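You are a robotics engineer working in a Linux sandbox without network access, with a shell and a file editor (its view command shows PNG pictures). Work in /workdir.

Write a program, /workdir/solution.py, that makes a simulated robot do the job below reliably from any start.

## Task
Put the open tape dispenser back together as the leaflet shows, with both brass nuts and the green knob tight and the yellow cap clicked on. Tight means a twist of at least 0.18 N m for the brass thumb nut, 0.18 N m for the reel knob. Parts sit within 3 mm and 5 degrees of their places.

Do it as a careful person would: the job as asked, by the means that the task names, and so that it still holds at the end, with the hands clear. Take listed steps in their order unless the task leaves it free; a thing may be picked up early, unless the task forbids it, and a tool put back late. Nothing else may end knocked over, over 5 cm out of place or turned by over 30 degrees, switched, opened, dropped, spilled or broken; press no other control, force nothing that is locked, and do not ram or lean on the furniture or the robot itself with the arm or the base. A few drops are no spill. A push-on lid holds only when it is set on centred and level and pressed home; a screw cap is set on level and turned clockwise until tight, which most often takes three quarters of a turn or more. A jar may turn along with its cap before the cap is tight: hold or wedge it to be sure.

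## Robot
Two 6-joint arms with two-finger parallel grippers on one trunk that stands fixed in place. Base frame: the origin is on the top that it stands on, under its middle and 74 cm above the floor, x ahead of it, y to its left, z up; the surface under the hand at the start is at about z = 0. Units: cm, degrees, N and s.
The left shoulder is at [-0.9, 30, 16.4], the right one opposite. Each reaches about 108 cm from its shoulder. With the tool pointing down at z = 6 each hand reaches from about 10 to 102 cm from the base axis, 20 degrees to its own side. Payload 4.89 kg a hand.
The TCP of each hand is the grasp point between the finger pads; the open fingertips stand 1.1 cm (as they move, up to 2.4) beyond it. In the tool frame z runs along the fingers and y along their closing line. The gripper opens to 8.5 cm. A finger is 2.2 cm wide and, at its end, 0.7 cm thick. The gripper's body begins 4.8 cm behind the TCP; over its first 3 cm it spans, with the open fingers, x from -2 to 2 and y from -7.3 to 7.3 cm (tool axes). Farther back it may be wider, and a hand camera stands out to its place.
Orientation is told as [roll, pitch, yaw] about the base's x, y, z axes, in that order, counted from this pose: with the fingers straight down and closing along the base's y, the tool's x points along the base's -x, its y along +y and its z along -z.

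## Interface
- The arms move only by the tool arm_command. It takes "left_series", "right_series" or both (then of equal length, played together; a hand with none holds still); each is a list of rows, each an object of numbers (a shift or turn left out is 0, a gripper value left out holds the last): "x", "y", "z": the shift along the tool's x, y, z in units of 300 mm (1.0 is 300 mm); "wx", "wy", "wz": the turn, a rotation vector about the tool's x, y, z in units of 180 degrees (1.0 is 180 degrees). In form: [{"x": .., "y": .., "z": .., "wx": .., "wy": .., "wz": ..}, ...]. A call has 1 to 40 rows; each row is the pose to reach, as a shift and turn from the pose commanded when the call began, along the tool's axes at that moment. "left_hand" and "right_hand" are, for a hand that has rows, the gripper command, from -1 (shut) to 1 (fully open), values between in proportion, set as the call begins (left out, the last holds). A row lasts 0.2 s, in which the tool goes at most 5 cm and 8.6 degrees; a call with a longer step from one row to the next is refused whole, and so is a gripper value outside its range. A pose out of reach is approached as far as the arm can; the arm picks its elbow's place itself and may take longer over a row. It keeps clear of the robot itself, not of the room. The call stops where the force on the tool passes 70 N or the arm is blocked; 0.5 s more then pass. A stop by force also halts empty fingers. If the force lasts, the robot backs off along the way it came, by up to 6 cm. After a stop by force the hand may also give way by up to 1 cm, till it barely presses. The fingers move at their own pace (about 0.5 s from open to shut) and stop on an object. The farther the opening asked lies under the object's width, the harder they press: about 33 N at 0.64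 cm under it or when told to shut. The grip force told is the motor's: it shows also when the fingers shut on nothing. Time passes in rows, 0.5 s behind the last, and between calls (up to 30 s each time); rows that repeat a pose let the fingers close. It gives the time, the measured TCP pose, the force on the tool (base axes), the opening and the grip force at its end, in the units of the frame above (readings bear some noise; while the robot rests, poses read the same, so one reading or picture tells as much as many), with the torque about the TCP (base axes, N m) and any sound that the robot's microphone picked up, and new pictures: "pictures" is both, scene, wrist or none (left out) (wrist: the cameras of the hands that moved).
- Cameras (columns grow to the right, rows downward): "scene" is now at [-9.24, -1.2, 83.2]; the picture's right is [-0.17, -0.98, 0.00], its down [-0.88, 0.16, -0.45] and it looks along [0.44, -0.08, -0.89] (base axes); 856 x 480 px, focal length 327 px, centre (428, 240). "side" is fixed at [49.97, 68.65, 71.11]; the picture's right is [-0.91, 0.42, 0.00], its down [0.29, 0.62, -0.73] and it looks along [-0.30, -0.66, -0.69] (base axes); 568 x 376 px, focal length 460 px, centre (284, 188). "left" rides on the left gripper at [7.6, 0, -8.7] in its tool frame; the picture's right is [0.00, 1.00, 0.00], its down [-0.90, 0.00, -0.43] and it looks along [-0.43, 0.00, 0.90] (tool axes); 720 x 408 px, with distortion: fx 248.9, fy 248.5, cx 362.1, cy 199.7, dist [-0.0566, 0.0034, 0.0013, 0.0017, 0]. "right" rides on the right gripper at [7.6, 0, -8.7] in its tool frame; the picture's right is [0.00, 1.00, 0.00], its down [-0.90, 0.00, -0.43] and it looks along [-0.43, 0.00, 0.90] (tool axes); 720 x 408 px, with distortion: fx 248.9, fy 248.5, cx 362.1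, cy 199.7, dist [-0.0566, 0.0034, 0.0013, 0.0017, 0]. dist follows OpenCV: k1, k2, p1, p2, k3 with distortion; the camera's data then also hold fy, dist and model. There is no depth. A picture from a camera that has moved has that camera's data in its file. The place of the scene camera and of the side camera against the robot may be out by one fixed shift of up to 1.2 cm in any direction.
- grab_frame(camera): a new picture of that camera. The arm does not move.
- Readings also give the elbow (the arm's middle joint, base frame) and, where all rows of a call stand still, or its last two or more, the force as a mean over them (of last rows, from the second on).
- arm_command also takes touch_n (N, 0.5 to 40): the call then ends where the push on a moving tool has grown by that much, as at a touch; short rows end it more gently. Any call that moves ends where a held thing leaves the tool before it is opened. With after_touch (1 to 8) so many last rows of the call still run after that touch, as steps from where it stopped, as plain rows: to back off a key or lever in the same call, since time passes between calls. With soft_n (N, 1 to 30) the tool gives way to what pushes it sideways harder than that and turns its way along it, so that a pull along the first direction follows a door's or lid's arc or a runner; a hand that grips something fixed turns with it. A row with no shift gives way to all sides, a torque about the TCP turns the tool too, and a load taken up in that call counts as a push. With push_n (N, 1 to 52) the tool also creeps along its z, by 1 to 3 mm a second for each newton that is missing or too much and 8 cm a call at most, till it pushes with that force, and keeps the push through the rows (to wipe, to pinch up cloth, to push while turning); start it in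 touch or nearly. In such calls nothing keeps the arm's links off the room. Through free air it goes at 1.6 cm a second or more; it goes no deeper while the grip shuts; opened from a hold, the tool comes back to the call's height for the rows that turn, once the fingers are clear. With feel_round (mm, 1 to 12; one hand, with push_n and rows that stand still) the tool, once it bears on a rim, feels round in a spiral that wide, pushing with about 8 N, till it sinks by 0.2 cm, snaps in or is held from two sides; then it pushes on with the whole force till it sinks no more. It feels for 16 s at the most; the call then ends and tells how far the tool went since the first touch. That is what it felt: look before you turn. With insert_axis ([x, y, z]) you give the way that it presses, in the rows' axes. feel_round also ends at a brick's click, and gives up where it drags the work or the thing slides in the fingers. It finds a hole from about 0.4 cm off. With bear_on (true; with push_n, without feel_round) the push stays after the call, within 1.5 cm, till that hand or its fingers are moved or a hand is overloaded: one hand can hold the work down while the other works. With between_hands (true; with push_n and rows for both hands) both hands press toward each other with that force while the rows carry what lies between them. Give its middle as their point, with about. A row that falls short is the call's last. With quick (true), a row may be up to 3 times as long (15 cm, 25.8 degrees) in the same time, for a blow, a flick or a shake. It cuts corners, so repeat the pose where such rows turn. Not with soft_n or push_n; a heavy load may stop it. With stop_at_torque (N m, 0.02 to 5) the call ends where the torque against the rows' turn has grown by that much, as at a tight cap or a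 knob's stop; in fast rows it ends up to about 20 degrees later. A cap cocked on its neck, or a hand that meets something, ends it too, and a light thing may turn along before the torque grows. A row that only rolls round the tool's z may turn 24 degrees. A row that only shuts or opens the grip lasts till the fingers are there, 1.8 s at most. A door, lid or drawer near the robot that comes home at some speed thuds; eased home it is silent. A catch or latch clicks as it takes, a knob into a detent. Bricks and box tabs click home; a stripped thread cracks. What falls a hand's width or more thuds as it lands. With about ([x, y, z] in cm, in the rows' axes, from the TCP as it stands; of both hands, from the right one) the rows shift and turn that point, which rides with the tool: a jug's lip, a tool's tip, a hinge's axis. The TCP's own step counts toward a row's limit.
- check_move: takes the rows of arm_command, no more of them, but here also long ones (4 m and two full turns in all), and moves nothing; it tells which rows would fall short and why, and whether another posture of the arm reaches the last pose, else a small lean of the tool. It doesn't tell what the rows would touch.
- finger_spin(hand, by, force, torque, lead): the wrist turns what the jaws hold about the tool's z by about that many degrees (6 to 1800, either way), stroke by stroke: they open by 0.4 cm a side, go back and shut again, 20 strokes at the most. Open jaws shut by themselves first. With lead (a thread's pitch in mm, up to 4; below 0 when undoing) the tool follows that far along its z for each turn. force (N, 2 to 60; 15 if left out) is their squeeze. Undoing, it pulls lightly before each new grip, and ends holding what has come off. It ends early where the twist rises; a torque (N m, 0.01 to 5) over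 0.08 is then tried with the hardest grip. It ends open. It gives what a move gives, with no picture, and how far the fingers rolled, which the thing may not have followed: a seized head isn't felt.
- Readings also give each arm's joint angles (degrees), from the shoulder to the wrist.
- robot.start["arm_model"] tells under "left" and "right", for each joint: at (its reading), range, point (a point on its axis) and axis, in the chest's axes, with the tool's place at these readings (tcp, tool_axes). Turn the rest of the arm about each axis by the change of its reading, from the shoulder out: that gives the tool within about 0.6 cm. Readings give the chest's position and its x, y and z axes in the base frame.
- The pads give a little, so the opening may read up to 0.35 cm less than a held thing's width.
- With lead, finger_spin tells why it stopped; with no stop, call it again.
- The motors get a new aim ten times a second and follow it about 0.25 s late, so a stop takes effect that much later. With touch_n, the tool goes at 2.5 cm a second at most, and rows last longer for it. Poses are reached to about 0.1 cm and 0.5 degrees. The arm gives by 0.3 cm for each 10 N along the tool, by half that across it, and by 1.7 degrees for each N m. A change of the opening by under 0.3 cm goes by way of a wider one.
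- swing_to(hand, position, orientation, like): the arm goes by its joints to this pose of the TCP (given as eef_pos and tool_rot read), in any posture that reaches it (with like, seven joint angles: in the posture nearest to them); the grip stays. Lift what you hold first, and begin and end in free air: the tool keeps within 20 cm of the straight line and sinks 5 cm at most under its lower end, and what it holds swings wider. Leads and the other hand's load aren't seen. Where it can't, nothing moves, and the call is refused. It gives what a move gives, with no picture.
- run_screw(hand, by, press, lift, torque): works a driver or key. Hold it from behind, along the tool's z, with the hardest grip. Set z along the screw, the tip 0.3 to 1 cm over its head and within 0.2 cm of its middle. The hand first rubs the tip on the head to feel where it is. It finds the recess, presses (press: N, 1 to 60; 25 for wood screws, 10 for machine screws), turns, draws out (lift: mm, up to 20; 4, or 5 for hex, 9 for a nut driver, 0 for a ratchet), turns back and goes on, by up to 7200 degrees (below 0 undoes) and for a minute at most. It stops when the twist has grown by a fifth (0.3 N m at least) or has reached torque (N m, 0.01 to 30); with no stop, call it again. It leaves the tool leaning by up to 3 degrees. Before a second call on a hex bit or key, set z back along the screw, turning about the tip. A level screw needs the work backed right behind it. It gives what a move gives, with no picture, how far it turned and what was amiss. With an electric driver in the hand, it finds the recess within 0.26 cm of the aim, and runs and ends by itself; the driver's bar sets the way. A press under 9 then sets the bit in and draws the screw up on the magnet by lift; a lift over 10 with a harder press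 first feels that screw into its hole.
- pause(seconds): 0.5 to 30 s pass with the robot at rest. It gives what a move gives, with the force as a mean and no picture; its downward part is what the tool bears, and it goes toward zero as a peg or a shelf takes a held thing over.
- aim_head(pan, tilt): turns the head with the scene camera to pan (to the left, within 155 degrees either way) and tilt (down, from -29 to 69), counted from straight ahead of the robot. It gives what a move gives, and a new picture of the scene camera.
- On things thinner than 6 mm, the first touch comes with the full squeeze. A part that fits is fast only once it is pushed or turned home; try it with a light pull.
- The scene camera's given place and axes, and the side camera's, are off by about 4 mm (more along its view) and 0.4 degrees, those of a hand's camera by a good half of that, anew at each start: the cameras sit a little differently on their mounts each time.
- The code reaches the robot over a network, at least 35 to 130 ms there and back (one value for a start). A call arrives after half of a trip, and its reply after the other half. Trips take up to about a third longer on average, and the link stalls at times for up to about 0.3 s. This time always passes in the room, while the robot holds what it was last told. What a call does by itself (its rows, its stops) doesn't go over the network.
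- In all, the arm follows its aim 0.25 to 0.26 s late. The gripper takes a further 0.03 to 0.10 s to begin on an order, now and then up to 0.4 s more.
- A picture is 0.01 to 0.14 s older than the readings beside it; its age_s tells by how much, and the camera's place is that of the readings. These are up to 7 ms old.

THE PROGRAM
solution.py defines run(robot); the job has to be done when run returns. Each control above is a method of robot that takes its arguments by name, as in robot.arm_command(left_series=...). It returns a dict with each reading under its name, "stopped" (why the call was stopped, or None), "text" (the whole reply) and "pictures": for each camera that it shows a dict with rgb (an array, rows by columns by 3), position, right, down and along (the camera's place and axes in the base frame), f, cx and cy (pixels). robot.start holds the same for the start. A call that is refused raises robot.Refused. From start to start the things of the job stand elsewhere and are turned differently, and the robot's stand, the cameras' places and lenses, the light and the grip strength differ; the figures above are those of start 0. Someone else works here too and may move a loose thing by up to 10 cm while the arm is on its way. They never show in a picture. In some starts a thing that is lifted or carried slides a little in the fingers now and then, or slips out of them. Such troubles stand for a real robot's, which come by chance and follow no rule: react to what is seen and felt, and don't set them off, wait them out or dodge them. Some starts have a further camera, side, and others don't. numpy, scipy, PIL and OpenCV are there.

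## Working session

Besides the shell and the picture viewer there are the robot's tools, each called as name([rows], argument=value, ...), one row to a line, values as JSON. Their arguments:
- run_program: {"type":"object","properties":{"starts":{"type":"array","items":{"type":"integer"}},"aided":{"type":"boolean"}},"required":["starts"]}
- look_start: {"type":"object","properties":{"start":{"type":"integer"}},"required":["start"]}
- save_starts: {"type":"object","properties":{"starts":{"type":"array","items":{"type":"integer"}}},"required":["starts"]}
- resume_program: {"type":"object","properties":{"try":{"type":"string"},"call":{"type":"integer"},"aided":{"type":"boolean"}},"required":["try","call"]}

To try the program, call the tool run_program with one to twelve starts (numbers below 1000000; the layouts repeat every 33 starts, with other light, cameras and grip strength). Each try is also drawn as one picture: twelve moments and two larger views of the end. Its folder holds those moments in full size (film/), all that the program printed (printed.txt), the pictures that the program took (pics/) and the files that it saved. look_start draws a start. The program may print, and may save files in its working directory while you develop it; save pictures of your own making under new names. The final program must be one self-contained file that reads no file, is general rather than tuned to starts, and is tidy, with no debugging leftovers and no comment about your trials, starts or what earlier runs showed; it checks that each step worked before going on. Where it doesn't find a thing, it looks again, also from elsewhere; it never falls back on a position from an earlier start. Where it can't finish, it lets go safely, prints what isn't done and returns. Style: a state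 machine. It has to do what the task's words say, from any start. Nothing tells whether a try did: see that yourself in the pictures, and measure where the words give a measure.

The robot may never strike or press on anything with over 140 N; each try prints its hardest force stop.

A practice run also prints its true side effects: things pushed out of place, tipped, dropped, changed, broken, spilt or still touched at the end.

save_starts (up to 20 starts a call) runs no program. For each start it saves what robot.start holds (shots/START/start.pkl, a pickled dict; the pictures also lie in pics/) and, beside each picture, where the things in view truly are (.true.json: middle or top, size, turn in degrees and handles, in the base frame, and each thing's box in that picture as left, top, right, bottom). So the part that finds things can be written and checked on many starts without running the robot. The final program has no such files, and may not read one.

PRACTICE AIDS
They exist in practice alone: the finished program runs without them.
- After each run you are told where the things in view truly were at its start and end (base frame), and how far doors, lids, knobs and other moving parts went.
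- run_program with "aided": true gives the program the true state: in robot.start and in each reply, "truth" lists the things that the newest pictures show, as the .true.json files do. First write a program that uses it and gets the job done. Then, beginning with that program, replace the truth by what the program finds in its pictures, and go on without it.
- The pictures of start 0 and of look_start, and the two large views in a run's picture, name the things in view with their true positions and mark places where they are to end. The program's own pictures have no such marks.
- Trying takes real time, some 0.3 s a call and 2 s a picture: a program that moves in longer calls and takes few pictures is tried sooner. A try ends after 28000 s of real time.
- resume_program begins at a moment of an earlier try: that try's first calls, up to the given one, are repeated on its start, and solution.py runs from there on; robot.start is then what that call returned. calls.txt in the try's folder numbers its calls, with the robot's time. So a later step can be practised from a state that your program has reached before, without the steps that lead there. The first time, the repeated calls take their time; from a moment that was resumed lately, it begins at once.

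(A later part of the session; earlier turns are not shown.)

```bash
cd /workdir; cmp solution.py runs/043_start219/solution.py && cmp solution.py runs/042_start162/solution.py && echo "identical to the tested build"; grep -n -i "note(\|DEV\b\|open(\|pickle\|truth\|imwrite\|trial" solution.py; echo "finished: $(grep -l 'put together' runs/04[23]_start*/printed.txt | wc -l)"; echo "drops: $(cat runs/04[23]_start*/printed.txt | grep -c 'left the fingers') in $(grep -l 'left the fingers' runs/04[23]_start*/printed.txt | wc -l) tries"; echo "replanned: $(grep -l 'no free way\|out of reach' runs/04[23]_start*/printed.txt | wc -l) tries"
```

```text
identical to the tested build
finished: 24
drops: 10 in 8 tries
replanned: 4 tries
```

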